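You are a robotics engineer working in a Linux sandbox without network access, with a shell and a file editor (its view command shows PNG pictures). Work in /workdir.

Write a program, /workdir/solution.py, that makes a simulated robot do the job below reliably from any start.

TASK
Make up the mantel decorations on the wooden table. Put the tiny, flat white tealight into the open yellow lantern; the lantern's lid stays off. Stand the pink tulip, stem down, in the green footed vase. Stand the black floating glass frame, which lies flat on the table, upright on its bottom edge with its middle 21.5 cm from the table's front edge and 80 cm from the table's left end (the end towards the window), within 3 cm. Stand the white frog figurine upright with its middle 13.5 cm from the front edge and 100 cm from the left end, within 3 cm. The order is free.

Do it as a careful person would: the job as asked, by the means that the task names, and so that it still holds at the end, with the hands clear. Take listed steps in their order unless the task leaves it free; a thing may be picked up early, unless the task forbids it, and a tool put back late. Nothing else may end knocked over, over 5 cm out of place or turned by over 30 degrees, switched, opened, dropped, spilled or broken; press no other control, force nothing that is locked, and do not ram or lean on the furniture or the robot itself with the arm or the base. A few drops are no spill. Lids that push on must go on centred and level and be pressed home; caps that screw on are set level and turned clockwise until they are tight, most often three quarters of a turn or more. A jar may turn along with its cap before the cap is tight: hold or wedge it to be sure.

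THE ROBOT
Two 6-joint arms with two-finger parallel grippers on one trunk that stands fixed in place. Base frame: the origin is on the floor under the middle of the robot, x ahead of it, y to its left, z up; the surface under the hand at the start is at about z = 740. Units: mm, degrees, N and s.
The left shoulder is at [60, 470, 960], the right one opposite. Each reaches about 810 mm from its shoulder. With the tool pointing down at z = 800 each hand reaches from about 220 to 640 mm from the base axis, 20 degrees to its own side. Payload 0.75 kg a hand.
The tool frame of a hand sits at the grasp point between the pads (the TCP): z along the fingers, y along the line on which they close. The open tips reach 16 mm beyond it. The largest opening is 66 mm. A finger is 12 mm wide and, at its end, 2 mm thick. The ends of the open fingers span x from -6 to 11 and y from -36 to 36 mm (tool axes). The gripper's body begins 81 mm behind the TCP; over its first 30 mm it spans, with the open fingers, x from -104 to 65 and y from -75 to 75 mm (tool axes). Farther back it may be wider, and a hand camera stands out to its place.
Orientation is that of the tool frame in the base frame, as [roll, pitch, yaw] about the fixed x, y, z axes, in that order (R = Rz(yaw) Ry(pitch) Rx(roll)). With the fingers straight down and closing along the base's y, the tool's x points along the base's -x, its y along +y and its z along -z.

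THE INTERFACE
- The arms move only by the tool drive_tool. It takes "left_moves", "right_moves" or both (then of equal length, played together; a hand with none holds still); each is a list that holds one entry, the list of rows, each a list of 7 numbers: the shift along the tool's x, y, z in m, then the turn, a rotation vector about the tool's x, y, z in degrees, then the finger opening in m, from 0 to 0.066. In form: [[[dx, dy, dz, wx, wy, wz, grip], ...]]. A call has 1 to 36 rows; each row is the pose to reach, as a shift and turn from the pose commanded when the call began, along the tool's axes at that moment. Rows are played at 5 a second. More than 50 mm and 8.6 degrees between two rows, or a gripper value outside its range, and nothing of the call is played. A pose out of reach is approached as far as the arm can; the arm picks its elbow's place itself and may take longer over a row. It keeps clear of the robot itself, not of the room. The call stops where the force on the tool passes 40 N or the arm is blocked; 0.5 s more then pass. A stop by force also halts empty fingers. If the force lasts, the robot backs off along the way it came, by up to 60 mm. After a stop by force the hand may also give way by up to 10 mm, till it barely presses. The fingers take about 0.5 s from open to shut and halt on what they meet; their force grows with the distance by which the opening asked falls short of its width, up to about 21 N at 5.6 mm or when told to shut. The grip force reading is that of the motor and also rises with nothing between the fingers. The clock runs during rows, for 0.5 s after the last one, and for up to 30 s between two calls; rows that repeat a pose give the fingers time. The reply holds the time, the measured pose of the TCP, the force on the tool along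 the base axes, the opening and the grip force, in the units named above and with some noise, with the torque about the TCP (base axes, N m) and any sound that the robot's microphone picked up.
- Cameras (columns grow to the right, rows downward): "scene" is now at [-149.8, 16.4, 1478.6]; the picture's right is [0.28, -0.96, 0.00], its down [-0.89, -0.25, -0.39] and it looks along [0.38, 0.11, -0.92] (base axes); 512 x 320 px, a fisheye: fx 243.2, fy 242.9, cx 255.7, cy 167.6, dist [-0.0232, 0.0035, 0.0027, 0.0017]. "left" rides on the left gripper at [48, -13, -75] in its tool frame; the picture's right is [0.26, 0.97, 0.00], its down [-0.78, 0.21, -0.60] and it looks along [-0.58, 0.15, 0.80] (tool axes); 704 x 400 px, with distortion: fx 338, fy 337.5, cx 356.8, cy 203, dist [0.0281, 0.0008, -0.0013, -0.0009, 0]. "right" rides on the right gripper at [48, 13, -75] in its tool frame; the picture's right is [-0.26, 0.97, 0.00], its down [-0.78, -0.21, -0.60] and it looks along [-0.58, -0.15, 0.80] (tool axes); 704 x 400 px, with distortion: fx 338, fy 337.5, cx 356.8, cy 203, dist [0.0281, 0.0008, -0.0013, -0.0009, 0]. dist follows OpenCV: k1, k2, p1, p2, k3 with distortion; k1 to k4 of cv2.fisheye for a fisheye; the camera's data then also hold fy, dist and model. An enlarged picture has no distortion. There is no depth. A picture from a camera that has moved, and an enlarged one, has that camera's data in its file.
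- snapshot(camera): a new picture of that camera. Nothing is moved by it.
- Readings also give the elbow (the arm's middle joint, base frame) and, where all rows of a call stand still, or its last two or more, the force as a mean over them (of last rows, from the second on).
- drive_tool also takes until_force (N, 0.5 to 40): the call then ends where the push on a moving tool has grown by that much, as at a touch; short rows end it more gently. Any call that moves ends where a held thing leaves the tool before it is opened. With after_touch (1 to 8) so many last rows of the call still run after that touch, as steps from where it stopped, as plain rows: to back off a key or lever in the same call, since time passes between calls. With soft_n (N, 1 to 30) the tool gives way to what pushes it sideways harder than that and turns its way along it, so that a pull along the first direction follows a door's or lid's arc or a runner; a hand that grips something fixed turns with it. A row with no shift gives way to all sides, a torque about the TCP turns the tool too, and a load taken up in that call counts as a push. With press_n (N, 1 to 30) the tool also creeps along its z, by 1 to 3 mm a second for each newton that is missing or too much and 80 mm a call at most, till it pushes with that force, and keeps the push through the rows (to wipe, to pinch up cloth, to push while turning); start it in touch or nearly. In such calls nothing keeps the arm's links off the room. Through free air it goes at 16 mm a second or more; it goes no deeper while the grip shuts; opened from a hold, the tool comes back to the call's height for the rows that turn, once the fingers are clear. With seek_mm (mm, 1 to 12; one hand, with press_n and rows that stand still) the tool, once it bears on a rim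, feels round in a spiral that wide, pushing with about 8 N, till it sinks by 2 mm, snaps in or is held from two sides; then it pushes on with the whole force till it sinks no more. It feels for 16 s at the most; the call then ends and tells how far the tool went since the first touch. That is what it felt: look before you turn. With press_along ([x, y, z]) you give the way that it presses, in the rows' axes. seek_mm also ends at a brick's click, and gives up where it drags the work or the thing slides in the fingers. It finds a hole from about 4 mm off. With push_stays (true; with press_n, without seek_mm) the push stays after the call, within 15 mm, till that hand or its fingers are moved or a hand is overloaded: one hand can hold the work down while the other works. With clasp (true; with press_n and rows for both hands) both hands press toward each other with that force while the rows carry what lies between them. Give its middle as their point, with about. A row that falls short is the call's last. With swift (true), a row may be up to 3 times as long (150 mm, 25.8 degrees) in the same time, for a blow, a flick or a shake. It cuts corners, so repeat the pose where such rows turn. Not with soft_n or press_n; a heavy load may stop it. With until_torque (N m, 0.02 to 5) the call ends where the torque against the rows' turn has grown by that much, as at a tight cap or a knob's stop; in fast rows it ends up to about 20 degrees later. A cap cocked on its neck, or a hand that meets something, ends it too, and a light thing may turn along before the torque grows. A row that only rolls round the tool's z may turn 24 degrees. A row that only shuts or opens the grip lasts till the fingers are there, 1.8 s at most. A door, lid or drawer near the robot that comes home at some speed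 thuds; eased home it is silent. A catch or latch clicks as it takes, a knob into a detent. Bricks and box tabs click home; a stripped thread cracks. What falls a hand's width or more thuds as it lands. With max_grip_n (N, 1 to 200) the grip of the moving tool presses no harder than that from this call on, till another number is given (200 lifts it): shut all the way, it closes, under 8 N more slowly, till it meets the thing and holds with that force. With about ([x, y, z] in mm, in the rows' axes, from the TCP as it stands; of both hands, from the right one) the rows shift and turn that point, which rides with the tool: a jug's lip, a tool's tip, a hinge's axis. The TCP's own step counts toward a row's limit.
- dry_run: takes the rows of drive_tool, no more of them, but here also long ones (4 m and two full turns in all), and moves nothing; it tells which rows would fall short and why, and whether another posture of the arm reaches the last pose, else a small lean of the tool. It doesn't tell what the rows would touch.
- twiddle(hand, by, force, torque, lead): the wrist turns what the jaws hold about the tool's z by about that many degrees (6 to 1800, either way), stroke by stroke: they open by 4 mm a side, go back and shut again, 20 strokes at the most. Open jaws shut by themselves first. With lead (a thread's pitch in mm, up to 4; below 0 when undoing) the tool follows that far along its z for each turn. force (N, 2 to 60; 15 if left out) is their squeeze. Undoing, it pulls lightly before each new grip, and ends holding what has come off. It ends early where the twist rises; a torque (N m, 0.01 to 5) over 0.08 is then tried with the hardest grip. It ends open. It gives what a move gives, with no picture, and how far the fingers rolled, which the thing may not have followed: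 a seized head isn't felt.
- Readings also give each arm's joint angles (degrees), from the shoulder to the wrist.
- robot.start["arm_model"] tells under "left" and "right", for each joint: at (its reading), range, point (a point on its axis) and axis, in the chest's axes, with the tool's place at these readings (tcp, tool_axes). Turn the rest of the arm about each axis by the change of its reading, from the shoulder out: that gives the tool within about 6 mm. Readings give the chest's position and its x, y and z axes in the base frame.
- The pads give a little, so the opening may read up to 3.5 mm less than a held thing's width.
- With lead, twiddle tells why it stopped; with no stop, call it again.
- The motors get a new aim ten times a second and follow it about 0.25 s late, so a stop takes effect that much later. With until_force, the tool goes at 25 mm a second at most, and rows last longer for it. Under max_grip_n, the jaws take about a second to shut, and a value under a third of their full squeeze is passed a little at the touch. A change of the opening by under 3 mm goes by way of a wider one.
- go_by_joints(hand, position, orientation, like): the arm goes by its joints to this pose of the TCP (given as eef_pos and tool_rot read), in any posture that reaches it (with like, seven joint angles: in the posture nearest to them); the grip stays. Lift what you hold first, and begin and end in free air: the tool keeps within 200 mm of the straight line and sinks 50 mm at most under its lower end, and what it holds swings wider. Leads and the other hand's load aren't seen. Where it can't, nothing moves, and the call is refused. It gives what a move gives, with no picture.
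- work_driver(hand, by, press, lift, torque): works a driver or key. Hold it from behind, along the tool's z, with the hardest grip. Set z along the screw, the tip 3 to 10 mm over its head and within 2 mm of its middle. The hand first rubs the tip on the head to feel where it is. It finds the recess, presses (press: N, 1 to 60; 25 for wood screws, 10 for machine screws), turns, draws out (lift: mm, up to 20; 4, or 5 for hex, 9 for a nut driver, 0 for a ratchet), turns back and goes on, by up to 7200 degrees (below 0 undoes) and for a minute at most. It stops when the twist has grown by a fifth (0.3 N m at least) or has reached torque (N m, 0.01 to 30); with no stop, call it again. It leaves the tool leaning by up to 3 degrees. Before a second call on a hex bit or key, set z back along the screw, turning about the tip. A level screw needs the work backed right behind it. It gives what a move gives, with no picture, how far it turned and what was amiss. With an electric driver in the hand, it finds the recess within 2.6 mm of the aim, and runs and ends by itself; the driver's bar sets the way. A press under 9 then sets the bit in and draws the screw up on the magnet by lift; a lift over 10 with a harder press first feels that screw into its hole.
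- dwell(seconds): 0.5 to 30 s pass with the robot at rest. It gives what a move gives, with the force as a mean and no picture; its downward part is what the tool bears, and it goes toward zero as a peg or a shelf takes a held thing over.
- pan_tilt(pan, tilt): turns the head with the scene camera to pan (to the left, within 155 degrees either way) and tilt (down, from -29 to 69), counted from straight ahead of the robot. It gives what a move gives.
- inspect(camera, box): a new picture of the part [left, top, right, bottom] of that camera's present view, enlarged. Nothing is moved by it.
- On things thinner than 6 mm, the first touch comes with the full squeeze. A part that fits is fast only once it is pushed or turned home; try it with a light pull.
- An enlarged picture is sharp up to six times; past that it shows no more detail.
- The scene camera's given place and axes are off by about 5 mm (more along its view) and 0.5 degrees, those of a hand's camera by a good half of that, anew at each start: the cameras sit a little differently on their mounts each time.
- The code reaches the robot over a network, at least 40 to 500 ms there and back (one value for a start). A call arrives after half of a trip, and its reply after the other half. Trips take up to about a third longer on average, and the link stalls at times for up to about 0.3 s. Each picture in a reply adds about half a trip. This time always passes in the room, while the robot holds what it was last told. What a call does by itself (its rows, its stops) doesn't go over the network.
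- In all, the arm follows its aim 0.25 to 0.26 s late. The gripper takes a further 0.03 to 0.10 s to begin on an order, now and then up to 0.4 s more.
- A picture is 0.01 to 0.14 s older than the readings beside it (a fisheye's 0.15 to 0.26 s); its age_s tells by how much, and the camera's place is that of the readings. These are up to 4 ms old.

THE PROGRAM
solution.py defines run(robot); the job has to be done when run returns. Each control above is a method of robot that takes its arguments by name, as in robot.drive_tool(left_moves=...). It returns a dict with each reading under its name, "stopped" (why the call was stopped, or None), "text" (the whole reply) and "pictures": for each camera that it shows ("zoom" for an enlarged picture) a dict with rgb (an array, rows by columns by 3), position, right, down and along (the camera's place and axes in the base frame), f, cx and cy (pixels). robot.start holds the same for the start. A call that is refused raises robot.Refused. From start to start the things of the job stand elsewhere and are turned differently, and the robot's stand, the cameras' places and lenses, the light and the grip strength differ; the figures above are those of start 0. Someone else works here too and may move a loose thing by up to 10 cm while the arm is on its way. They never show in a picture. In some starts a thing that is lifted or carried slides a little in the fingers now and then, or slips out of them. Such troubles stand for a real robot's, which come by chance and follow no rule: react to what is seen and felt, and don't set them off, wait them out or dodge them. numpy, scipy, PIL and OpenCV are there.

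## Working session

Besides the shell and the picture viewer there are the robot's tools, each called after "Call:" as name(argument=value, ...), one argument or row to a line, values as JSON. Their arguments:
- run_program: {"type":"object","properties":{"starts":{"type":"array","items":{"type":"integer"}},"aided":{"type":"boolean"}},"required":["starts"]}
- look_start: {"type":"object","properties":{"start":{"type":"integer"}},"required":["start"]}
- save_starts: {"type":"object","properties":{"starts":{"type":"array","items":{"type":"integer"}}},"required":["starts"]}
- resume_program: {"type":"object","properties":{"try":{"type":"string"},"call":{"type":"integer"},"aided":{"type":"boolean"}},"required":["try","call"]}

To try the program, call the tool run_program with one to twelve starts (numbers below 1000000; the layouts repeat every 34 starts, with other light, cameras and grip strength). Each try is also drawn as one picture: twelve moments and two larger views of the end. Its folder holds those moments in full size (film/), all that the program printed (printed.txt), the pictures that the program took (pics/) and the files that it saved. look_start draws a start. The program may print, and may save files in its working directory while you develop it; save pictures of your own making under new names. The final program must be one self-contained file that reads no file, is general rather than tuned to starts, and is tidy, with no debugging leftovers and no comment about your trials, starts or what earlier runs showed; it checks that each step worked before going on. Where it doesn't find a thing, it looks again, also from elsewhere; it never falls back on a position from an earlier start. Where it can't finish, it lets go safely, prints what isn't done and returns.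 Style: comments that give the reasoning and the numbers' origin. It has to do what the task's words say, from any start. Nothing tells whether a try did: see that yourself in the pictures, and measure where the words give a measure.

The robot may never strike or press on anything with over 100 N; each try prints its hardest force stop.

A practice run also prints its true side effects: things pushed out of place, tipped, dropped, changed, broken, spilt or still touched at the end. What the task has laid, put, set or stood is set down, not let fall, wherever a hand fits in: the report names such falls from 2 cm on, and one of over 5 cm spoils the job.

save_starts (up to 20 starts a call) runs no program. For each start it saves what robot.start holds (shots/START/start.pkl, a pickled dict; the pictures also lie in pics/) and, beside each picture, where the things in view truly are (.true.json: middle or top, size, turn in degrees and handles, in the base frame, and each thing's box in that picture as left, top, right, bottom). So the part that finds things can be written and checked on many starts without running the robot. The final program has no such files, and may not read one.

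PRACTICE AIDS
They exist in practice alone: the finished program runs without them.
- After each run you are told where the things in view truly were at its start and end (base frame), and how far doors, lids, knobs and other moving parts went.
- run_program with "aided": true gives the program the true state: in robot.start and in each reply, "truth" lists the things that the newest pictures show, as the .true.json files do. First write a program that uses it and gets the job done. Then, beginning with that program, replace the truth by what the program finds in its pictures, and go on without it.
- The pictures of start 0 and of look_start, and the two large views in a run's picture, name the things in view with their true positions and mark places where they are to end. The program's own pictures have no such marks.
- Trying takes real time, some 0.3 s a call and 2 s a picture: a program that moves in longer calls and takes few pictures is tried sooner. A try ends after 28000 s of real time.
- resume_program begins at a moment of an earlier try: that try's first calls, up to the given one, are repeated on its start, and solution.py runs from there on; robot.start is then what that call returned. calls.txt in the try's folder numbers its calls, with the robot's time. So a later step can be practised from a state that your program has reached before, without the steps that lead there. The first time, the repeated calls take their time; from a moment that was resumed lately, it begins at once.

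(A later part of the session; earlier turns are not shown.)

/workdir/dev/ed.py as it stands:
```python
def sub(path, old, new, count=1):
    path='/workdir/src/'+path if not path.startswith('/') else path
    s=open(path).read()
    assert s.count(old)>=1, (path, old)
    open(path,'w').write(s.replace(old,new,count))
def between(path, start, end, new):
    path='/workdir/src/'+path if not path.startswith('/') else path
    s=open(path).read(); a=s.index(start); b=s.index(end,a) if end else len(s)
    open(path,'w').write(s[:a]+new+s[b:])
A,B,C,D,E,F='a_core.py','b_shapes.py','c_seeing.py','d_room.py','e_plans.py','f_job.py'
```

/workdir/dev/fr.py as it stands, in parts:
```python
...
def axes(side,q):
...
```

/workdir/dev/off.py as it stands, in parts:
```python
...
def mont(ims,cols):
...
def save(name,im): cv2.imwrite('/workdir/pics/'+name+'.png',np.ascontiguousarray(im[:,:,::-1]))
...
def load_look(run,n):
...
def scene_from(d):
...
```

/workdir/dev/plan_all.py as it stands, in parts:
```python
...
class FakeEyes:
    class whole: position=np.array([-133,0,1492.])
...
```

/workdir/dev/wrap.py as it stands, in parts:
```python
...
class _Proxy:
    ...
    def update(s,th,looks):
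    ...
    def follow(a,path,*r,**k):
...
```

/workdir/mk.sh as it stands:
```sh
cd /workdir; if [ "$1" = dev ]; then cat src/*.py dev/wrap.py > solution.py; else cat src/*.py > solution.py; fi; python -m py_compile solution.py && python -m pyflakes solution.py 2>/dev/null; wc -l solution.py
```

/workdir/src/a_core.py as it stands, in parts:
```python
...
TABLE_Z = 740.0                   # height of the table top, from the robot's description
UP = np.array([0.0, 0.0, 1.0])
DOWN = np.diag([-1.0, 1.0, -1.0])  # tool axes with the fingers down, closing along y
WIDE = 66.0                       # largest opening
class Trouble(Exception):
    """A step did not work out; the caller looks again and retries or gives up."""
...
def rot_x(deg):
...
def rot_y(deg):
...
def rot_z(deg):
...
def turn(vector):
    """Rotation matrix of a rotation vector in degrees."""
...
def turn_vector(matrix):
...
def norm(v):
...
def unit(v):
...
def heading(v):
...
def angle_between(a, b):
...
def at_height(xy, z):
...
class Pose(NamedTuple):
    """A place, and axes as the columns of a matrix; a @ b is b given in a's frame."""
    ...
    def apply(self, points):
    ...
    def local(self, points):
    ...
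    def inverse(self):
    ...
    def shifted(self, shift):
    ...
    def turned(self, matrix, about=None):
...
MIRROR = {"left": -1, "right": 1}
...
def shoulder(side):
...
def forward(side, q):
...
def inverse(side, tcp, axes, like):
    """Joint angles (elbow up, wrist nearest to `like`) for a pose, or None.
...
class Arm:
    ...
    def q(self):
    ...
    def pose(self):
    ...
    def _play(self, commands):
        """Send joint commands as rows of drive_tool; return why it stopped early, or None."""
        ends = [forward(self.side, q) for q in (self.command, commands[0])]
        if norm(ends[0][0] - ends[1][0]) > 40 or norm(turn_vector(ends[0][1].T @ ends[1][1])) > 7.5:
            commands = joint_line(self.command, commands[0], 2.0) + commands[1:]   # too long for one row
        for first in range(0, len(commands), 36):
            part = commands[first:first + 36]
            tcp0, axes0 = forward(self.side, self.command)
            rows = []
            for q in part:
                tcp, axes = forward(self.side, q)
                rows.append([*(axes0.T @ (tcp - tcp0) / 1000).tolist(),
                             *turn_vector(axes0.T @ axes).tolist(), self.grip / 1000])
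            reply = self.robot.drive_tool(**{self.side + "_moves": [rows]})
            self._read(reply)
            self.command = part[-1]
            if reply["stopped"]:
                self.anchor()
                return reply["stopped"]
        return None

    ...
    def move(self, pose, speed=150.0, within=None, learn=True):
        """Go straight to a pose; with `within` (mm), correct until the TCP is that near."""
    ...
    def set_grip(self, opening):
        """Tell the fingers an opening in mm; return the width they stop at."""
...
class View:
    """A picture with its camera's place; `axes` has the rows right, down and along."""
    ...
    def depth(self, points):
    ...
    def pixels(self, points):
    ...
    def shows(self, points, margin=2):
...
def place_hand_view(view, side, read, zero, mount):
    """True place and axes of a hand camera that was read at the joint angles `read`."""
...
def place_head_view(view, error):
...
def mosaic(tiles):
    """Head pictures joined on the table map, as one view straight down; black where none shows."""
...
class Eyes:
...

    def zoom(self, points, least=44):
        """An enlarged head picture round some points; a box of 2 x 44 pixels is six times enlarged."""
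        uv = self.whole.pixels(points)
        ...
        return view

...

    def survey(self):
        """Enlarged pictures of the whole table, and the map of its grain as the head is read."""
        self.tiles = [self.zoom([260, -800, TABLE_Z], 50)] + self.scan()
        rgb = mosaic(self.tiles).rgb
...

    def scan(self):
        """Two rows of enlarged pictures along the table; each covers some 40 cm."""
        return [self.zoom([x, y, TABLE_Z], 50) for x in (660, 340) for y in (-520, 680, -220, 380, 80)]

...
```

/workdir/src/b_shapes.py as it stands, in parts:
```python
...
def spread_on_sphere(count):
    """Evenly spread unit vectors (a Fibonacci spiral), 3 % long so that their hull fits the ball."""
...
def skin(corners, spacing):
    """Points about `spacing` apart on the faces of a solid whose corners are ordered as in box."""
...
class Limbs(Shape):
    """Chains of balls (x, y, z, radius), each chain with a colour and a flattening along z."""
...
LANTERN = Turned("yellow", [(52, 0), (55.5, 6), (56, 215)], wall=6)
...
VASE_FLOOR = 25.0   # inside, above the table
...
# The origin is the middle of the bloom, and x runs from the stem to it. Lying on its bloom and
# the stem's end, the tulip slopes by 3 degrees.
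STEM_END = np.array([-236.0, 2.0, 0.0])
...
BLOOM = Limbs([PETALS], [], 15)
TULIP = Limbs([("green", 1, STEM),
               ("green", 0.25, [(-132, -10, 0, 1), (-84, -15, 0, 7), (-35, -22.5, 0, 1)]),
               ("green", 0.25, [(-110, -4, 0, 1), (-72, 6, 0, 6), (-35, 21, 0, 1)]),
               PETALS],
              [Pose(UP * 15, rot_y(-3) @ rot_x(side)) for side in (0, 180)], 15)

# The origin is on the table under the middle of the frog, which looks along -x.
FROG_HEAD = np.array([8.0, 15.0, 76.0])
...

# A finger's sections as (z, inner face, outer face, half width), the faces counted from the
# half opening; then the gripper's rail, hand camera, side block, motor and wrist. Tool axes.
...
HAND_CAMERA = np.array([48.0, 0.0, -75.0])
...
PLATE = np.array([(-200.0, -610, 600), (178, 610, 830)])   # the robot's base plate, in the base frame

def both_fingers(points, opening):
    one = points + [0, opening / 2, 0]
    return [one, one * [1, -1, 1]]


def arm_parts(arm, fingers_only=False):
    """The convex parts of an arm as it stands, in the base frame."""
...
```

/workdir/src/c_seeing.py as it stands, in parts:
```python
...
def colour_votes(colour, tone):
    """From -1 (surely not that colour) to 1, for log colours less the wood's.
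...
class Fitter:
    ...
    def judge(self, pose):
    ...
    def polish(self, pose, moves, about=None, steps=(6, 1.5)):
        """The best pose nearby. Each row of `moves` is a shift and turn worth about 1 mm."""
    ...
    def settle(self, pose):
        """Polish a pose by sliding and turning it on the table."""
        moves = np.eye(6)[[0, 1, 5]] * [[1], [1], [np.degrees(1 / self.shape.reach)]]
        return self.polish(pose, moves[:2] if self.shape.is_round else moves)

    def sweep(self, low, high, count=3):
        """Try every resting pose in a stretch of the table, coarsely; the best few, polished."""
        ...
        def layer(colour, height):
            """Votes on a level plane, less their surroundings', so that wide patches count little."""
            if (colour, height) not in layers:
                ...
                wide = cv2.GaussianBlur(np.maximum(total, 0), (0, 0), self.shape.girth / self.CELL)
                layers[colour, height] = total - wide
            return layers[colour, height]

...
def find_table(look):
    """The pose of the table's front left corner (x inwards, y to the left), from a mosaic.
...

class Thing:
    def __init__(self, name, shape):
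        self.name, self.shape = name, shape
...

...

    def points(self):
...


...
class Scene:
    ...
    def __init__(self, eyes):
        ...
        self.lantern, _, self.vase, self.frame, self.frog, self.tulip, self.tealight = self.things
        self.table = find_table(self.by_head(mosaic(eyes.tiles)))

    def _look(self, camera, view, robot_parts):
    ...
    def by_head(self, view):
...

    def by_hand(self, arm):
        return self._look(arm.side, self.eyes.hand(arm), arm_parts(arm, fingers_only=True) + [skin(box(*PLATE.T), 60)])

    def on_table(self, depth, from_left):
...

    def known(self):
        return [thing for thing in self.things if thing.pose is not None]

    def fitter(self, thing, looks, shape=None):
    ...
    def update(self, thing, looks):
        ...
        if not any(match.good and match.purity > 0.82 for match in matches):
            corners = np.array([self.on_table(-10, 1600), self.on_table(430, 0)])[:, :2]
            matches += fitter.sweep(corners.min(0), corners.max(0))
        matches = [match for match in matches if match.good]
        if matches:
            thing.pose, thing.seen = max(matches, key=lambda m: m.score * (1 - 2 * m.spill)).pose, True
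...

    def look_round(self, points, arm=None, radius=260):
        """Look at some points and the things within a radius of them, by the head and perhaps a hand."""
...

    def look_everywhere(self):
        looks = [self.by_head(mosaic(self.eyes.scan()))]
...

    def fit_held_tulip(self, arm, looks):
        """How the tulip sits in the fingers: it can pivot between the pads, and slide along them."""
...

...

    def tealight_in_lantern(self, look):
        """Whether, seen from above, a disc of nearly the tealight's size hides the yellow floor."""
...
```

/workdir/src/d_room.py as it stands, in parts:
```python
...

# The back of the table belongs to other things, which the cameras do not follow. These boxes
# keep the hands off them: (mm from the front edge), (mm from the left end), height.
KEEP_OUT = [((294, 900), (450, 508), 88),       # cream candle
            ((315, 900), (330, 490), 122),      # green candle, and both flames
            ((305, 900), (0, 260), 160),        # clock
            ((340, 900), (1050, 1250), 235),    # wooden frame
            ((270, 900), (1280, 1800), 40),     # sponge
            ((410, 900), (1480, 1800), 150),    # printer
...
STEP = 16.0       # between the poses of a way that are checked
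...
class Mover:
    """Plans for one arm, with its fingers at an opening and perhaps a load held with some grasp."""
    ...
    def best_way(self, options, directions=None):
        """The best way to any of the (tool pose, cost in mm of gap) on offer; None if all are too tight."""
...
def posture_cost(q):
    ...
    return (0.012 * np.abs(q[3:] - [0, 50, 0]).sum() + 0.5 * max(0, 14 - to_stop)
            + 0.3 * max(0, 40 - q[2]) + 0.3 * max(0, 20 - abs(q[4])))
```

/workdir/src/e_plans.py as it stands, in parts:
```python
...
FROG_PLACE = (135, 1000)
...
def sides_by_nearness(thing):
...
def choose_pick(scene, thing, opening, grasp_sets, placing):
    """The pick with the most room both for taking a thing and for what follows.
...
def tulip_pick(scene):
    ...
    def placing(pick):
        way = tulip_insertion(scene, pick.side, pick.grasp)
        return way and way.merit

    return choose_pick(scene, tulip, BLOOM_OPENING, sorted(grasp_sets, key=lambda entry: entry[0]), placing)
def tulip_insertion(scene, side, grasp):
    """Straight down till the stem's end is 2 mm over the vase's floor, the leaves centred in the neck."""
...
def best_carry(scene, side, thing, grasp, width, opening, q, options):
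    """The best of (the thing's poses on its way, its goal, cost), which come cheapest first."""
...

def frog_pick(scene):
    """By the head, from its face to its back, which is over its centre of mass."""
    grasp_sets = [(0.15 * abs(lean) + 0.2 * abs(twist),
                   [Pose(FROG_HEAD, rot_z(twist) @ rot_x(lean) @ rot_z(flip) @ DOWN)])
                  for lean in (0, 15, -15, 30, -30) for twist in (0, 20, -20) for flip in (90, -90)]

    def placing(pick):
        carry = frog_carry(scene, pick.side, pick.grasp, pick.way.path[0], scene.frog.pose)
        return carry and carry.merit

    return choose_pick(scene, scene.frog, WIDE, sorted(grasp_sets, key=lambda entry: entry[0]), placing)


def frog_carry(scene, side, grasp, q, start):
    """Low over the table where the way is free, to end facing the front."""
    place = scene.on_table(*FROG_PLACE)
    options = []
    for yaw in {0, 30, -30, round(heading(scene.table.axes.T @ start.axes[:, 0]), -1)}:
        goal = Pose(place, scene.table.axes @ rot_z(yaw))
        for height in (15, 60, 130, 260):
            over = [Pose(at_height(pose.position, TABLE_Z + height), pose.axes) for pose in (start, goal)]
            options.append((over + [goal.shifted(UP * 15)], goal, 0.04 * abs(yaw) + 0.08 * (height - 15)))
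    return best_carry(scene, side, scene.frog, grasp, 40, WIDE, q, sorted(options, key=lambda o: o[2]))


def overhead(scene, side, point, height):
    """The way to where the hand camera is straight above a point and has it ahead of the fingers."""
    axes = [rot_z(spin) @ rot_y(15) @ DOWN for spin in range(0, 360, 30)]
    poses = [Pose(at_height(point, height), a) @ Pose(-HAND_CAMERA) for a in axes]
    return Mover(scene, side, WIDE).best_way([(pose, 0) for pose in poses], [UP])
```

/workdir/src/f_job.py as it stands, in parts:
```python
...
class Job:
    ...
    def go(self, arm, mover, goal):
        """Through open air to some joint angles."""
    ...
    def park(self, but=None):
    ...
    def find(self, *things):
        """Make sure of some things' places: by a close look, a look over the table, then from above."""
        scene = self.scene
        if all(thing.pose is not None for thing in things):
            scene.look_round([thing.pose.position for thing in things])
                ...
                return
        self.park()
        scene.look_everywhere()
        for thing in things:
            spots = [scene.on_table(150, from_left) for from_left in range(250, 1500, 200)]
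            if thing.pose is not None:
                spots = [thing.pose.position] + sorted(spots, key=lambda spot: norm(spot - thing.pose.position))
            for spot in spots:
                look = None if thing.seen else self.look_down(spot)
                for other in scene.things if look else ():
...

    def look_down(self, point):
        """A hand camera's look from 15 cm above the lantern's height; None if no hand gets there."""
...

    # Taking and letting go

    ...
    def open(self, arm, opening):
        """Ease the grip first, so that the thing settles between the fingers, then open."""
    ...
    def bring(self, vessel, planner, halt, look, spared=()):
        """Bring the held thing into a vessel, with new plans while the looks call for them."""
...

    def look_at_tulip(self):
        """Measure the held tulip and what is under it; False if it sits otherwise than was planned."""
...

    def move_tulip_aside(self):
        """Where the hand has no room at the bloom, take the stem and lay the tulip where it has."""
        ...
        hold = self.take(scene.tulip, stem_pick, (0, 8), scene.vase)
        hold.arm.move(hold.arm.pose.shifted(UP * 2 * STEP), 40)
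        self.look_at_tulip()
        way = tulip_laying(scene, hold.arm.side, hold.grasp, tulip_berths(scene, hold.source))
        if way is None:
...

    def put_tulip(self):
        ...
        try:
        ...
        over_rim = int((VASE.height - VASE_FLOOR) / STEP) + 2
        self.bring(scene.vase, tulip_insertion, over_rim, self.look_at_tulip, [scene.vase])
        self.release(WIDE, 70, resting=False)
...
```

View /workdir/pics/u.png

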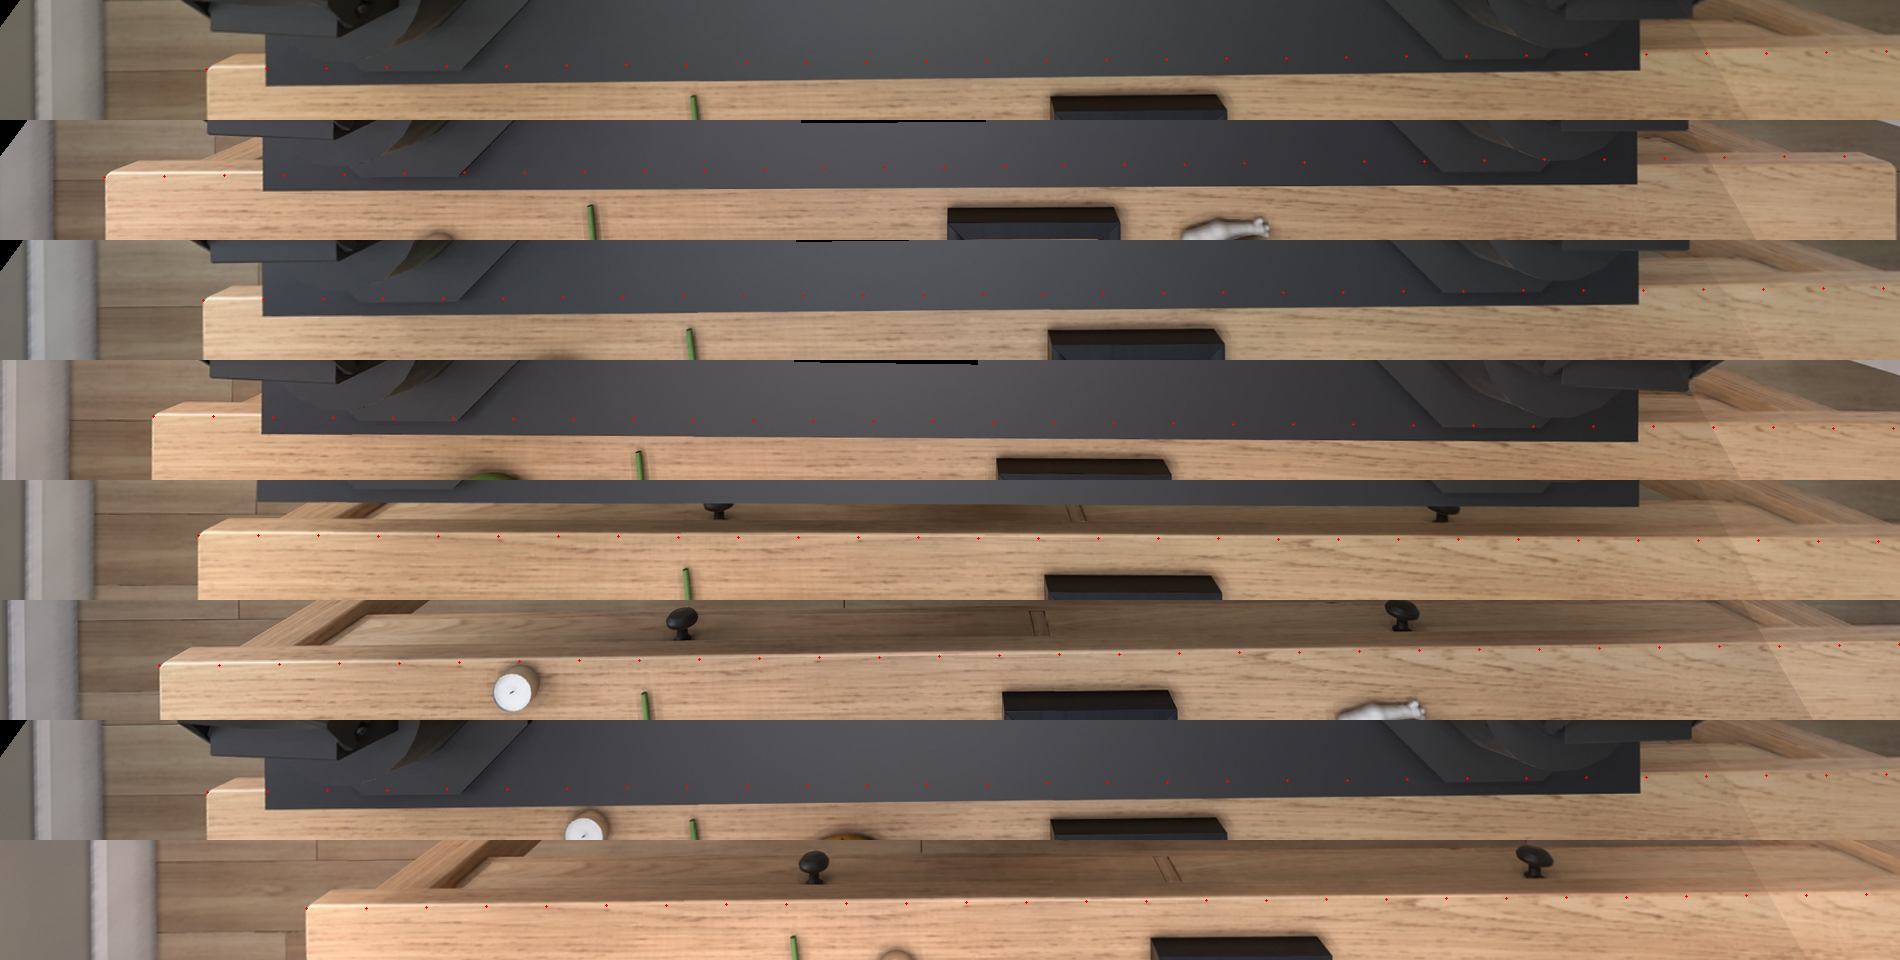

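View /workdir/pics/t.png

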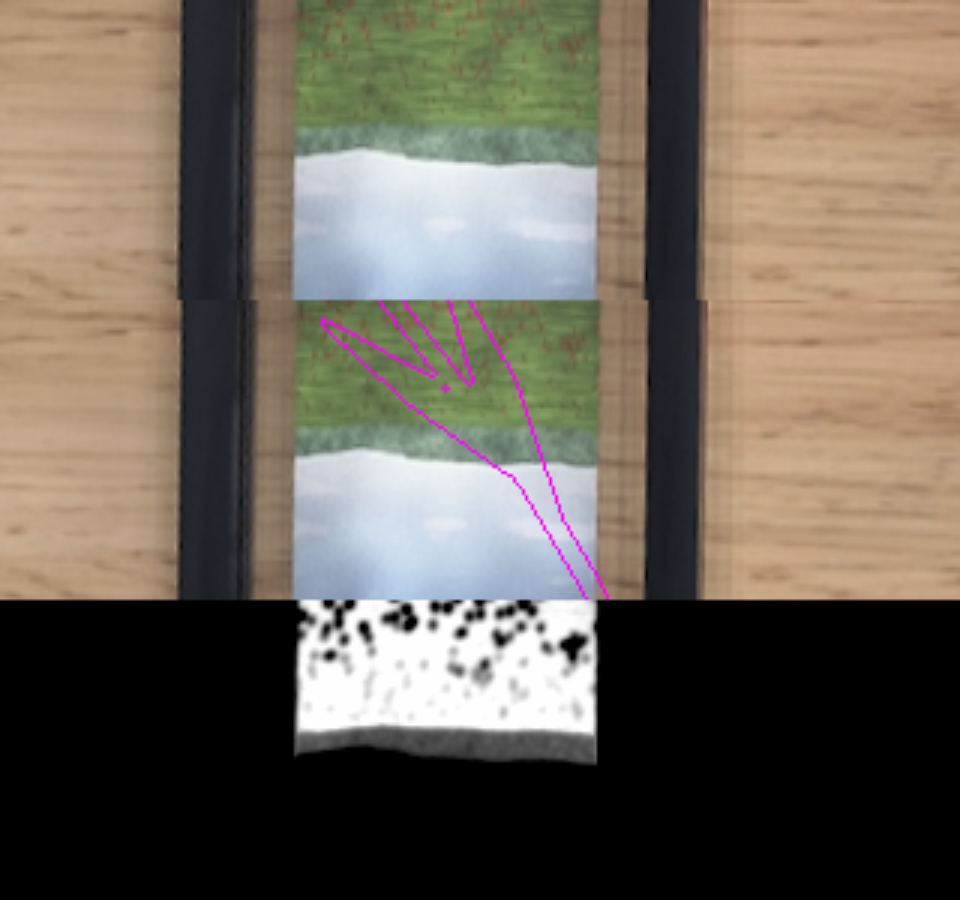

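```bash
cd /workdir && cat > dev/t6.py <<'EOF'
exec(open('/workdir/dev/off.py').read())
d=load_look('016_start104',124); S=scene_from(d); rows=[]
for n in (124,134,140):
    dd=load_look('016_start104',n)
    F=S.fitter(S.tulip,[dd['look']]); m=max((F.settle(Pose(np.array([400.,90,740]),rot_z(-81))@r) for r in TULIP.rests),key=lambda m:m.score); print(m.pose.position,heading(m.pose.axes[:,0]),m.pose.axes[2,2],np.array(m[1:])*100)
    v=dd['view']; u=v.pixels(m.pose.apply([-100,0,0]))[0]; r=150*v.focal[0]/v.depth(m.pose.position)[0]; s=300/r
    M=np.array([[s,0,300-u[0]*s],[0,s,120-u[1]*s]])
    im=cv2.warpAffine(v.rgb,M,(600,240),flags=cv2.INTER_CUBIC); mask=np.zeros((240,600),np.uint8); o=im.copy()
    for _,pts in TULIP.parts: cv2.fillConvexPoly(mask,cv2.convexHull(np.int32(v.pixels(m.pose.apply(pts))*s+M[:,2])),1)
    cv2.drawContours(o,cv2.findContours(mask,cv2.RETR_LIST,cv2.CHAIN_APPROX_NONE)[0],-1,(0,0,255),1)
    vv=np.uint8(np.dstack([colour_votes('pink',dd['look'].tone),colour_votes('green',dd['look'].tone),-np.ones(v.rgb.shape[:2])])*127+127)
    rows+=[im,o,cv2.warpAffine(vv,M,(600,240))]
save('t',mont(rows,3))
EOF
python dev/t6.py
```

```text
[411.7  94.8 755. ] -81.91416787009764 0.9986295347545738 [-22429.9    100.      46.7      0. ]
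[411.6  93.3 755. ] -81.53188502150637 0.9986295347545738 [111839.6    100.      62.7      0.4]
[409.8  88.6 755. ] -81.51259133917867 0.9986295347545738 [302228.      82.5     87.8      0.6]
```

View /workdir/pics/t.png

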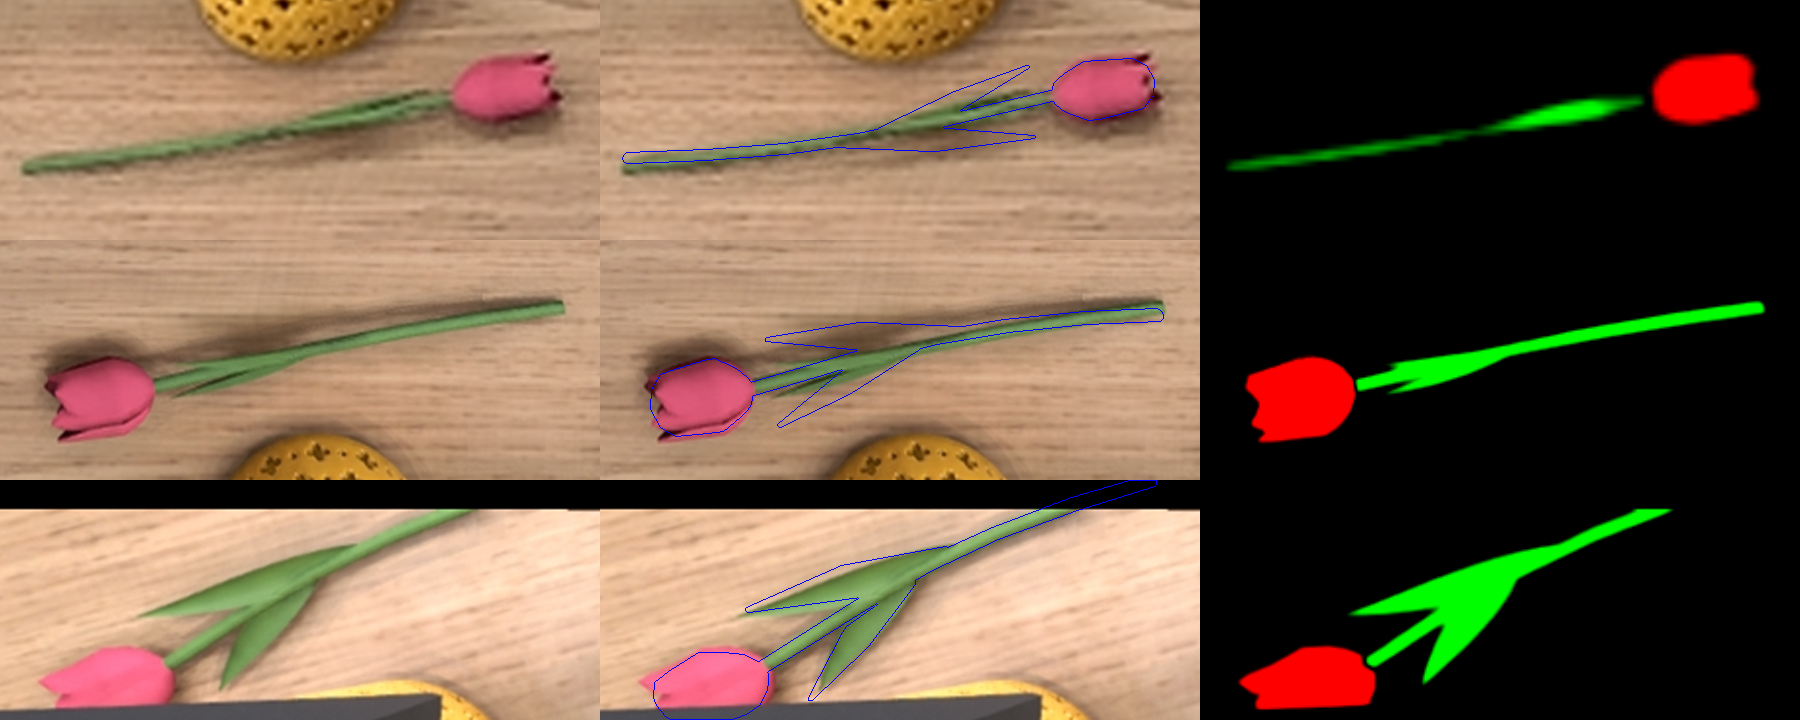

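```bash
cd /workdir && cat > /tmp/e1.py <<'EOF'
exec(open('/workdir/dev/ed.py').read())
# --- rows
between(A,'''        ends = [forward(self.side, q) for q in (self.command, commands[0])]''','''        for first in range(0, len(commands), 36):''','''        aims, commands = [self.command, *commands], []
        for a, b in zip(aims, aims[1:]):   # a row may take 50 mm and 8.6 degrees
            step = Pose(*forward(self.side, a)).inverse() @ Pose(*forward(self.side, b))
            count = int(max(norm(step.position) / 42, norm(turn_vector(step.axes)) / 7.5)) + 1
            commands += [a + (b - a) * t for t in np.arange(1, count + 1) / count]
''')
between(A,'''    def zoom(self, points, least=44):''','''    def survey(self):''','''    def _enlarge(self, camera, whole, points, least):
        """An enlarged picture round some points, of a box that is at least 2 x `least` pixels wide."""
        uv = whole.pixels(points)
        size = np.array(whole.rgb.shape[1::-1])
        half = min(max(least, np.ptp(uv, axis=0).max() / 2 + 4), size.min() / 2 - 1)
        middle = np.clip((uv.min(0) + uv.max(0)) / 2, half, size - half)
        box = [int(v) for v in (*(middle - half), *(middle + half))]
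        return View(self.robot.inspect(camera=camera, box=box)["pictures"]["zoom"])

    def zoom(self, points, least=50):
        """An enlarged head picture; 2 x 50 pixels give five times, which is 0.7 mm a pixel."""
        view = self._enlarge("scene", self.whole, points, least)
        view.position, view.axes = place_head_view(view, self.error)
        return view

    def hand(self, arm, points=None):
        """A hand camera's picture, or an enlarged one round some points."""
        def placed(view):
            view.position, view.axes = place_hand_view(view, arm.side, arm.read, arm.zero, arm.mount)
            return view

        view = placed(View(self.robot.snapshot(camera=arm.side)["pictures"][arm.side]))
        return view if points is None else placed(self._enlarge(arm.side, view, points, 50))

''')
sub(A,'self.zoom([260, -800, TABLE_Z], 50)','self.zoom([260, -800, TABLE_Z])')
sub(A,'self.zoom([x, y, TABLE_Z], 50)','self.zoom([x, y, TABLE_Z])')
# --- shapes
sub(B,'''              [Pose(UP * 15, rot_y(-3) @ rot_x(side)) for side in (0, 180)], 15)''','''              [Pose(UP * 15, rot_y(-3) @ rot_x(roll)) for roll in range(0, 360, 45)], 15)''')
sub(B,'''# the stem's end, the tulip slopes by 3 degrees.''','''# the stem's end, the tulip slopes by 3 degrees; it may lie rolled by any angle.''')
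between(B,'# The origin is on the table under the middle of the frog',"# A finger's sections",'''# The origin is on the table under the middle of the frog, which looks along -x. It tips over
# easily; its other rests, on its back and on its face, are the two wide faces of its hull.
FROG_HEAD = np.array([4.0, 15.0, 80.0])
FROG = Limbs([("white", 1, [(1, 12, 32, 28), (6, 16, 53, 20), (4, 16, 83, 18), (-4, 5, 86, 10)]),
              ("white", 1, [(-1, 24, 97, 6), (9, 7, 98, 6)]),
              ("white", 1, [(8, 27, 55, 11), (6, 35, 31, 12)]),
              ("white", 1, [(-8, 21, 17, 16), (-17, 52, 13, 11), (-27, 27, 10, 8), (-28, -20, 7, 7)]),
              ("white", 1, [(8, 0, 16, 12), (11, -26, 15, 10), (11, -53, 8, 7), (8, -49, 65, 6), (23, -49, 69, 4)]),
              ("white", 1, [(8, -2, 52, 8), (13, -42, 42, 6)])],
             [Pose(np.zeros(3)), Pose(UP * 28, rot_y(90) @ rot_z(5)), Pose(UP * 34, rot_y(-105))], 45)

''')
# --- seeing
sub(C,'''        moves = np.eye(6)[[0, 1, 5]] * [[1], [1], [np.degrees(1 / self.shape.reach)]]
        return self.polish(pose, moves[:2] if self.shape.is_round else moves)''','''        moves = [*np.eye(6)[:2]]
        if not self.shape.is_round:
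            moves.append(np.r_[0, 0, 0, UP * np.degrees(1 / self.shape.reach)])
        if self.shape is TULIP:   # it also rolls, and 3 degrees are 1 mm at its leaves
            moves.append(np.r_[0, 0, 0, 3 * pose.axes[:, 0]])
        return self.polish(pose, np.array(moves))''')
sub(C,'''                layers[colour, height] = total - wide
''','''                layers[colour, height] = total - wide - 0.3 * (total == 0)
''')
sub(C,'''            """Votes on a level plane, less their surroundings', so that wide patches count little."""''','''            """Votes on a level plane; wide patches count little, and hidden ones a little against."""''')
sub(C,'''        self.table = find_table(self.by_head(mosaic(eyes.tiles)))''','''        self.table = find_table(self._look("scene", mosaic(eyes.tiles), [box(*PLATE.T)]))''')
sub(C,'''    def by_hand(self, arm):
        return self._look(arm.side, self.eyes.hand(arm), arm_parts(arm, fingers_only=True) + [skin(box(*PLATE.T), 60)])
''','''    def by_hand(self, arm, points=None):
        parts = [part for each in self.arms.values() for part in arm_parts(each, fingers_only=each is arm)]
        return self._look(arm.side, self.eyes.hand(arm, points), parts + [skin(box(*PLATE.T), 60)])
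''')
sub(C,'self.on_table(430, 0)','self.on_table(380, 0)')
between(C,'    def look_round(self','    def look_everywhere','''    def look_round(self, point, arm=None, radius=260):
        """Look at the things within a radius of a point, by the head and perhaps a hand."""
        near = [thing for thing in self.known() if thing.resting and norm((point - thing.pose.position)[:2]) < radius]
        looks = [self.by_hand(arm)] if arm else []
        zooms = []
        for thing in near:
            if not any(zoom.shows(thing.points(), 20).all() for zoom in zooms):
                zooms.append(self.eyes.zoom(surroundings(thing.points(), 40), 60))
        looks += [self.by_head(zoom) for zoom in zooms]
        for thing in self.things:
            if thing in near or thing.pose is None:
                self.update(thing, looks)

''')
between(C,'    def fit_held_tulip','    def tealight_in_lantern','''    def from_two_sides(self, points, watcher):
        """Looks by the head and by a hand that watches from the side: one alone shows no depth."""
        return [self.by_head(self.eyes.zoom(points)), self.by_hand(watcher, points)]

    def fit_held_tulip(self, arm, watcher):
        """How the tulip sits in the fingers; it pivots between the pads most readily."""
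        before = self.tulip.pose
        fitter = self.fitter(self.tulip, self.from_two_sides(surroundings(self.tulip.points(), 45), watcher))
        pivoted = [before.turned(turn(arm.pose.axes[:, 1] * angle)) for angle in np.arange(-90, 91, 1.5)]
        turns = before.axes.T * [[3], [0.4], [0.4]]   # 1 mm at the leaves and at the middle of the stem
        moves = np.block([[np.eye(3), np.zeros((3, 3))], [np.zeros((3, 3)), turns]])
        starts = [before, max(pivoted, key=fitter.score)]
        return max((fitter.polish(pose, moves, steps=(8, 4, 1.5)) for pose in starts), key=lambda match: match.score)

    def tulip_in_vase(self, watcher):
        """Whether the bloom is over the vase, a stem's length from its floor.

        The stem leans on the neck, by 20 degrees at the most, and its foot slides the other way.
        """
        floor = self.vase.pose.position + UP * VASE_FLOOR
        upright = Pose(floor - UP * STEM_END[0], rot_y(-90))
        fitter = self.fitter(self.tulip, self.from_two_sides(surroundings([upright.position], 90), watcher), BLOOM)
        leans = [upright.turned(turn((a, b, 0)), floor + UP * 60) for a in range(-24, 25, 4) for b in range(-24, 25, 4)]
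        match = fitter.polish(max(leans, key=fitter.score), np.eye(6)[:3])
        stem = match.pose.position - floor
        if match.good and abs(norm(stem) + STEM_END[0]) < 25 and angle_between(stem, UP) < 25:
            self.tulip.pose = match.pose
        return self.tulip.pose is match.pose

''')
sub(C,'''class Thing:
''','''def surroundings(points, margin):
    """Some points, each shifted by a margin both ways along each axis."""
    return np.concatenate([np.add(points, shift) for shift in margin * np.r_[np.eye(3), -np.eye(3)]])


class Thing:
''')
# --- plans
between(E,'def frog_pick(scene):',None,'''def frog_pick(scene):
    """By the head, which it hangs upright from: from face to back, or if it lies, from side to side.

    A lying frog is taken with the hand leaning towards its crown, which halves the hand's
    lean once the frog is stood up.
    """
    frog = scene.frog.pose
    if frog.axes[2, 2] > 0.9:
        grasp_sets = [(0.15 * abs(lean) + 0.2 * abs(twist),
                       [Pose(FROG_HEAD, rot_z(twist) @ rot_x(lean) @ rot_z(flip) @ DOWN)])
                      for lean in (0, 15, -15, 30, -30) for twist in (0, 20, -20) for flip in (90, -90)]
    else:
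        crownwards = Pose(frog.apply(FROG_HEAD), rot_z(heading(frog.axes[:, 2])))
        grasp_sets = [(0.06 * abs(lean - 45) + 0.3 * abs(twist),
                       [frog.inverse() @ crownwards.turned(rot_z(twist)) @ Pose(np.zeros(3), rot_y(lean) @ rot_z(flip) @ DOWN)])
                      for lean in range(-15, 76, 15) for twist in (0, 15, -15) for flip in (0, 180)]

    def placing(pick):
        carry = frog_carry(scene, pick.side, pick.grasp, pick.way.path[0], frog)
        return carry and carry.merit

    return choose_pick(scene, scene.frog, WIDE, sorted(grasp_sets, key=lambda entry: entry[0]), placing)


def frog_carry(scene, side, grasp, q, start):
    """Low over the table where the way is free, to end facing the front if the arm can.

    A lying frog is first rolled up onto its seat, so that the table bears it while it is not
    under the fingers.
    """
    place = scene.on_table(*FROG_PLACE)
    crown = start.axes[:, 2]
    swing = unit(np.cross(crown, UP)) * angle_between(crown, UP)
    rise = [start.turned(turn(swing * t), start.apply(FROG_HEAD * [1, 1, 0.3]))
            for t in (np.arange(1, 9) / 8 if crown[2] < 0.9 else [])]
    rise = [pose.shifted(UP * (TABLE_Z - pose.apply(FROG.points)[:, 2].min())) for pose in rise]
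    standing = rise[-1] if rise else start
    facing = heading(scene.table.axes.T @ standing.axes[:, 0])
    options = []
    for yaw in {*range(-180, 180, 30), round(facing, -1)}:
        goal = Pose(place, scene.table.axes @ rot_z(yaw))
        for height in (15, 60, 130, 260):
            over = [Pose(at_height(pose.position, TABLE_Z + height), pose.axes) for pose in (standing, goal)]
            options.append((rise + over + [goal.shifted(UP * 15)], goal, 0.04 * abs(yaw) + 0.08 * (height - 15)))
    return best_carry(scene, side, scene.frog, grasp, 40, WIDE, q, sorted(options, key=lambda o: o[2]))


def viewpoint(scene, side, eye, point):
    """The way to where the hand camera is at `eye` and sees a point.

    It sees from 5 to 66 degrees off the fingers, and past their tips from 35 degrees on.
    """
    sight = point - eye
    aim = rot_z(heading(sight)) @ rot_y(angle_between(sight, UP))
    options = [(Pose(eye, aim @ rot_z(roll) @ rot_y(off)) @ Pose(-HAND_CAMERA), 0.1 * (48 - off))
               for off in (48, 30, 15) for roll in range(0, 360, 30)]
    return Mover(scene, side, WIDE).best_way(options, [UP])
''')
sub(E,'''        way = tulip_insertion(scene, pick.side, pick.grasp)
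        return way and way.merit
''','''        if pick.side != sides_by_nearness(scene.vase)[0]:   # the other hand is to watch
            return None
        way = tulip_insertion(scene, pick.side, pick.grasp)
        return way and way.merit
''')
sub(D,'0.3 * max(0, 40 - q[2])','0.2 * max(0, 55 - q[2])')
# --- job
between(F,'''        if all(thing.pose is not None for thing in things):''','''        self.park()
        scene.look_everywhere()
        for thing in things:''','''        for thing in things:
            if thing.pose is not None:
                scene.look_round(thing.pose.position, radius=1)
        if all(thing.pose is not None and thing.seen for thing in things):
            return
''')
between(F,'    def look_down(self, point):','    # Taking and letting go','''    def post(self, side, eye, point):
        """Put a hand camera at `eye`, facing a point; return its arm, or None if it cannot get there."""
        arm, way = self.arms[side], viewpoint(self.scene, side, eye, point)
        if way is None:
            return None
        self.go(arm, Mover(self.scene, side, WIDE), way.path[-1])
        arm.set_grip(WIDE)
        return arm

    def look_down(self, point):
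        """A hand camera's look from 15 cm above the lantern's height; None if no hand gets there."""
        for side in sorted(MIRROR, key=lambda side: norm(shoulder(side) - point)):
            self.park(but=self.arms[side])
            arm = self.post(side, at_height(point, TABLE_Z + LANTERN.height + 150), point)
            if arm is not None:
                return self.scene.by_hand(arm)
        return None

    def watch_vase(self):
        """Post the far hand high on its own side, where it looks across the head's line of sight."""
        side = sides_by_nearness(self.scene.vase)[1]
        watcher = self.post(side, shoulder(side) + [420, 150 * MIRROR[side], 200],
                            self.scene.vase.pose.position + UP * 300)
        if watcher is None:
            raise Trouble("no hand can watch the vase")
        return watcher

''')
between(F,'    def look_at_tulip(self):','    def move_tulip_aside','''    def look_at_tulip(self, watcher):
        """Measure the held tulip and what is under it; False if it hangs otherwise than was planned."""
        scene, hold = self.scene, self.hold
        hold.follow()
        scene.look_round(hold.arm.tcp, radius=150)
        before, match = scene.tulip.pose, scene.fit_held_tulip(hold.arm, watcher)
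        if not match.good:
            raise Trouble("the tulip is not seen in the fingers")
        # The cameras tell the stem's direction better, the arm the bloom's place. The neck leaves
        # 22 mm round the stem, and a third of that may be used up.
        seen = Pose(before.position, match.pose.axes)
        if norm(seen.apply(STEM_END) - before.apply(STEM_END)) > 7:
            scene.tulip.pose, hold.grasp = seen, seen.inverse() @ hold.arm.pose
            return False
        return scene.vase.pose is not None

''')
sub(F,'''        hold.arm.move(hold.arm.pose.shifted(UP * 2 * STEP), 40)
        self.look_at_tulip()
''','')
sub(F,'''        self.bring(scene.vase, tulip_insertion, over_rim, self.look_at_tulip, [scene.vase])''','''        watcher = self.watch_vase()
        self.bring(scene.vase, tulip_insertion, over_rim, lambda: self.look_at_tulip(watcher), [scene.vase])''')
sub(F,'''        self.park()
        self.find(scene.vase)
        done = scene.tulip_in_vase()''','''        self.park(but=self.arms[sides_by_nearness(scene.vase)[1]])
        self.find(scene.vase)
        done = scene.tulip_in_vase(self.watch_vase())''')
EOF
python /tmp/e1.py && sed -i 's/lambda s,a,l:f.was/lambda s,a,l:f'"'"'was/' dev/wrap.py && sh mk.sh dev && cat > dev/t6.py <<'EOF'
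exec(open('/workdir/dev/off.py').read())
import time
from scipy.spatial import ConvexHull
for r in FROG.rests: print('low',r.apply(FROG.points)[:,2].min())
pts=FROG.points; H=ConvexHull(pts); com=np.array([1,10,38.])
from collections import Counter
C=Counter()
for n in spread_on_sphere(60)/1.03:
    for it in range(1500):
        h=(pts-com)@n; w=np.exp(-(h-h.min())/0.3); c=w@(pts-com)/w.sum(); c-=n*(c@n); n=unit(n-0.0004*c)
    C[tuple((np.round(n*20)/20).round(2).tolist())+(round(-(pts@n).min()),)]+=1
print(C.most_common(14))
for run,n,name in (('016_start104',134,'tulip'),('016_start103',173,'frog'),('016_start128',250,'frog'),('016_start128',118,'tealight'),('016_start103',162,'frog')):
    d=load_look(run,n); S=scene_from(d); th=getattr(S,name); th.pose=None; t=time.time(); S.update(th,[d['look']]); 
    print(run,name,th.pose and (th.pose.position,th.pose.axes[2]*100,np.array(S.fitter(th,[d['look']]).judge(th.pose)[2:])*100),time.time()-t)
EOF
python dev/t6.py
```

```text
2074 solution.py
low -0.02975000000000083
low -3.1915735512642236
low -2.8248304552206704
[((0.35, -0.8, 0.45, 54), 18), ((-0.15, 0.9, 0.4, 53), 12), ((-0.3, 0.85, -0.45, 83), 9), ((0.05, -0.25, -0.95, 106), 9), ((-0.15, 0.05, -1.0, 104), 7), ((0.55, 0.55, 0.6, 30), 5)]
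016_start104 tulip (array([412. ,  94.4, 755. ]), array([  5.1, -64.5,  76.3]), array([100. ,  90.3,   0.5])) 19.782553672790527
016_start103 frog (array([ 349. , -543.6,  768. ]), array([-99.6,   8.7,   0. ]), array([100. ,  97.4,   0.7])) 3.165616035461426
016_start128 frog (array([ 478.6, -497.8,  768. ]), array([-99.6,   8.7,   0. ]), array([100. ,  97.8,   0.8])) 2.9047446250915527
016_start128 tealight (array([669.8, 564.2, 740. ]), array([  0.,   0., 100.]), array([100. ,  99.5,  23.7])) 0.20727086067199707
016_start103 frog (array([ 348.2, -543.8,  768. ]), array([-99.6,   8.7,   0. ]), array([82.4, 96.8,  0.5])) 2.8908517360687256
```

```bash
cd /workdir && cat > /tmp/e1.py <<'EOF'
exec(open('/workdir/dev/ed.py').read())
sub(B,'for roll in range(0, 360, 45)]','for roll in range(0, 360, 90)]')
s=open('/workdir/src/'+D).read()
a=s.index('# The back of the table belongs'); b=s.index('ROOMY = ')
keep=s[a:b]; open('/workdir/src/'+D,'w').write(s[:a]+s[b:])
sub(B,'\n\ndef both_fingers','\n'+keep.replace('''keep the hands off them:''','''keep the hands off them:''')+'\n\ndef both_fingers')
sub(C,'''        matches = [match for match in matches if match.good]
''','''        matches = [match for match in matches if match.good and not self.kept_out(match.pose.position)]
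''')
sub(C,'''    def known(self):''','''    def kept_out(self, point):
        """Whether a point is among the other things, where a clock's dial can pass for a tealight."""
        depth, from_left, _ = self.table.local(point) * [1, -1, 1]
        return any(near < depth < far and left < from_left < right for (near, far), (left, right), _ in KEEP_OUT)

    def known(self):''')
EOF
python /tmp/e1.py; sed -i 's/n=unit(n-0.0004\*c)/n=unit(n+0.0004*c)/' dev/t6.py; python dev/t6.py
```

```text
low -0.02975000000000083
low -3.1915735512642236
low -2.8248304552206704
[((0.95, 0.0, -0.25, 36), 14), ((-0.9, -0.4, -0.05, 35), 14), ((-1.0, -0.05, -0.1, 33), 9), ((0.95, 0.0, -0.25, 37), 8), ((-1.0, 0.1, 0.1, 24), 7), ((-0.95, 0.05, 0.25, 20), 2), ((-1.0, 0.1, 0.1, 25), 2), ((-1.0, 0.1, 0.15, 24), 1), ((-1.0, 0.1, 0.15, 23), 1), ((-0.95, 0.05, 0.35, 17), 1), ((-0.95, 0.05, 0.3, 19), 1)]
016_start104 tulip None 12.500001192092896
016_start103 frog (array([ 349. , -543.6,  768. ]), array([-99.6,   8.7,   0. ]), array([100. ,  97.4,   0.7])) 4.602419853210449
016_start128 frog (array([ 478.6, -497.8,  768. ]), array([-99.6,   8.7,   0. ]), array([100. ,  97.8,   0.8])) 3.9987645149230957
016_start128 tealight None 0.18736910820007324
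016_start103 frog (array([ 348.2, -543.8,  768. ]), array([-99.6,   8.7,   0. ]), array([82.4, 96.8,  0.5])) 3.77256441116333
```

```bash
cd /workdir && cat > dev/t6.py <<'EOF'
exec(open('/workdir/dev/off.py').read())
import time
for run,n,name in (('016_start104',134,'tulip'),):
    d=load_look(run,n); S=scene_from(d); th=getattr(S,name); th.pose=None; t=time.time()
    F=S.fitter(S.tulip,[d['look']])
    c=np.array([S.on_table(-10, 1600), S.on_table(380, 0)])[:, :2]
    for m in F.sweep(c.min(0),c.max(0),6): print(m.pose.position,heading(m.pose.axes[:,0]),m.pose.axes[2]*100,np.array(m[1:])*100)
    print(time.time()-t)
    for r in range(0,360,30):
        m=F.settle(Pose(np.array([412.,94,755]),rot_z(-81.5)@rot_y(-3)@rot_x(r))); print(r,m.pose.position,heading(m.pose.axes[:,0]),m.pose.axes[2]*100,np.array(m[1:])*100)
print([ (c,sum(1 for k,_ in TULIP.probes if k==c)) for c in TULIP.colours]); print(np.round([p for _,p in TULIP.probes])[:,0])
EOF
python dev/t6.py
```

```text
10.676231622695923
0 [411.9  94.3 755. ] -80.24204735362936 [  4.4 -64.9  76. ] [262325.8    100.      90.4      0.4]
30 [412.4  94.5 755. ] -80.81169686084296 [  6.3  92.  -38.8] [269707.4    100.      91.3      0.5]
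60 [411.4  94.6 755. ] -81.00082000283905 [  5.7  92.5 -37.5] [270303.     100.      91.4      0.5]
90 [411.4  94.2 755. ] -80.91410697503667 [  5.4  92.2 -38.3] [269104.9    100.      91.3      0.5]
120 [411.9  95.1 755. ] -80.47452752555182 [  5.1  91.9 -39.1] [268587.8    100.      91.2      0.7]
150 [411.9  94.6 755. ] -80.25742905631185 [  4.5  91.9 -39.2] [268389.     100.      91.2      0.6]
180 [411.   94.6 755. ] -80.2409289071884 [  3.8  91.8 -39.5] [267380.     100.      91.4      0.7]
210 [411.8  94.4 755. ] -81.05011619829196 [  6.4 -64.2  76.4] [264953.3    100.      90.8      0.5]
240 [411.9  94.6 755. ] -80.94387897285796 [  6.  -64.5  76.2] [264744.1    100.      90.6      0.5]
270 [411.8  94.4 755. ] -80.82326294566772 [  5.8 -64.2  76.4] [265051.2    100.      90.8      0.4]
300 [411.9  94.  755. ] -80.80981607328054 [  5.4 -64.   76.7] [263789.1    100.      90.2      0.4]
330 [411.8  94.1 755. ] -80.61433364622536 [  5.1 -63.9  76.7] [264594.4    100.      90.6      0.4]
[('green', 88), ('pink', 38)]
[-217. -201. -198. -229. -203. -229. -207. -226. -194. -179. -193. -192. -195. -192. -170. -124. -132. -122. -128. -117. -115.  -83.  -97.  -81. -112.  -56.  -40.  -74.  -76.  -28.  -28.  -66.  -74.
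  -26.  -74.  -88.  -91. -101.  -86.  -96.  -93. -128. -117.  -86.  -93. -128. -128.  -81.  -66.  -38.  -39.  -80.  -78.  -39.  -57.  -76.  -38.  -47.  -42.  -77.  -63.  -81.  -87.  -84.  -96.  -73.
  -96.  -90.  -90.  -75.  -72. -108.  -81.  -38.  -53.  -63.  -38.  -37.  -63.  -38.  -38.  -70.  -68.  -37.  -66.  -67.  -71.  -73.   -6.  -15.   -4.   -4.   -6.    2.   -3.   -5.   -1.    2.   -2.
   -8.   -7.  -14.   -6.   -2.   -8.   -5.  -11.    4.    4.   12.    5.    9.   15.   22.   -1.   16.    7.    5.    6.    9.   -6.   22.    5.  -11.   18.   21.]
```

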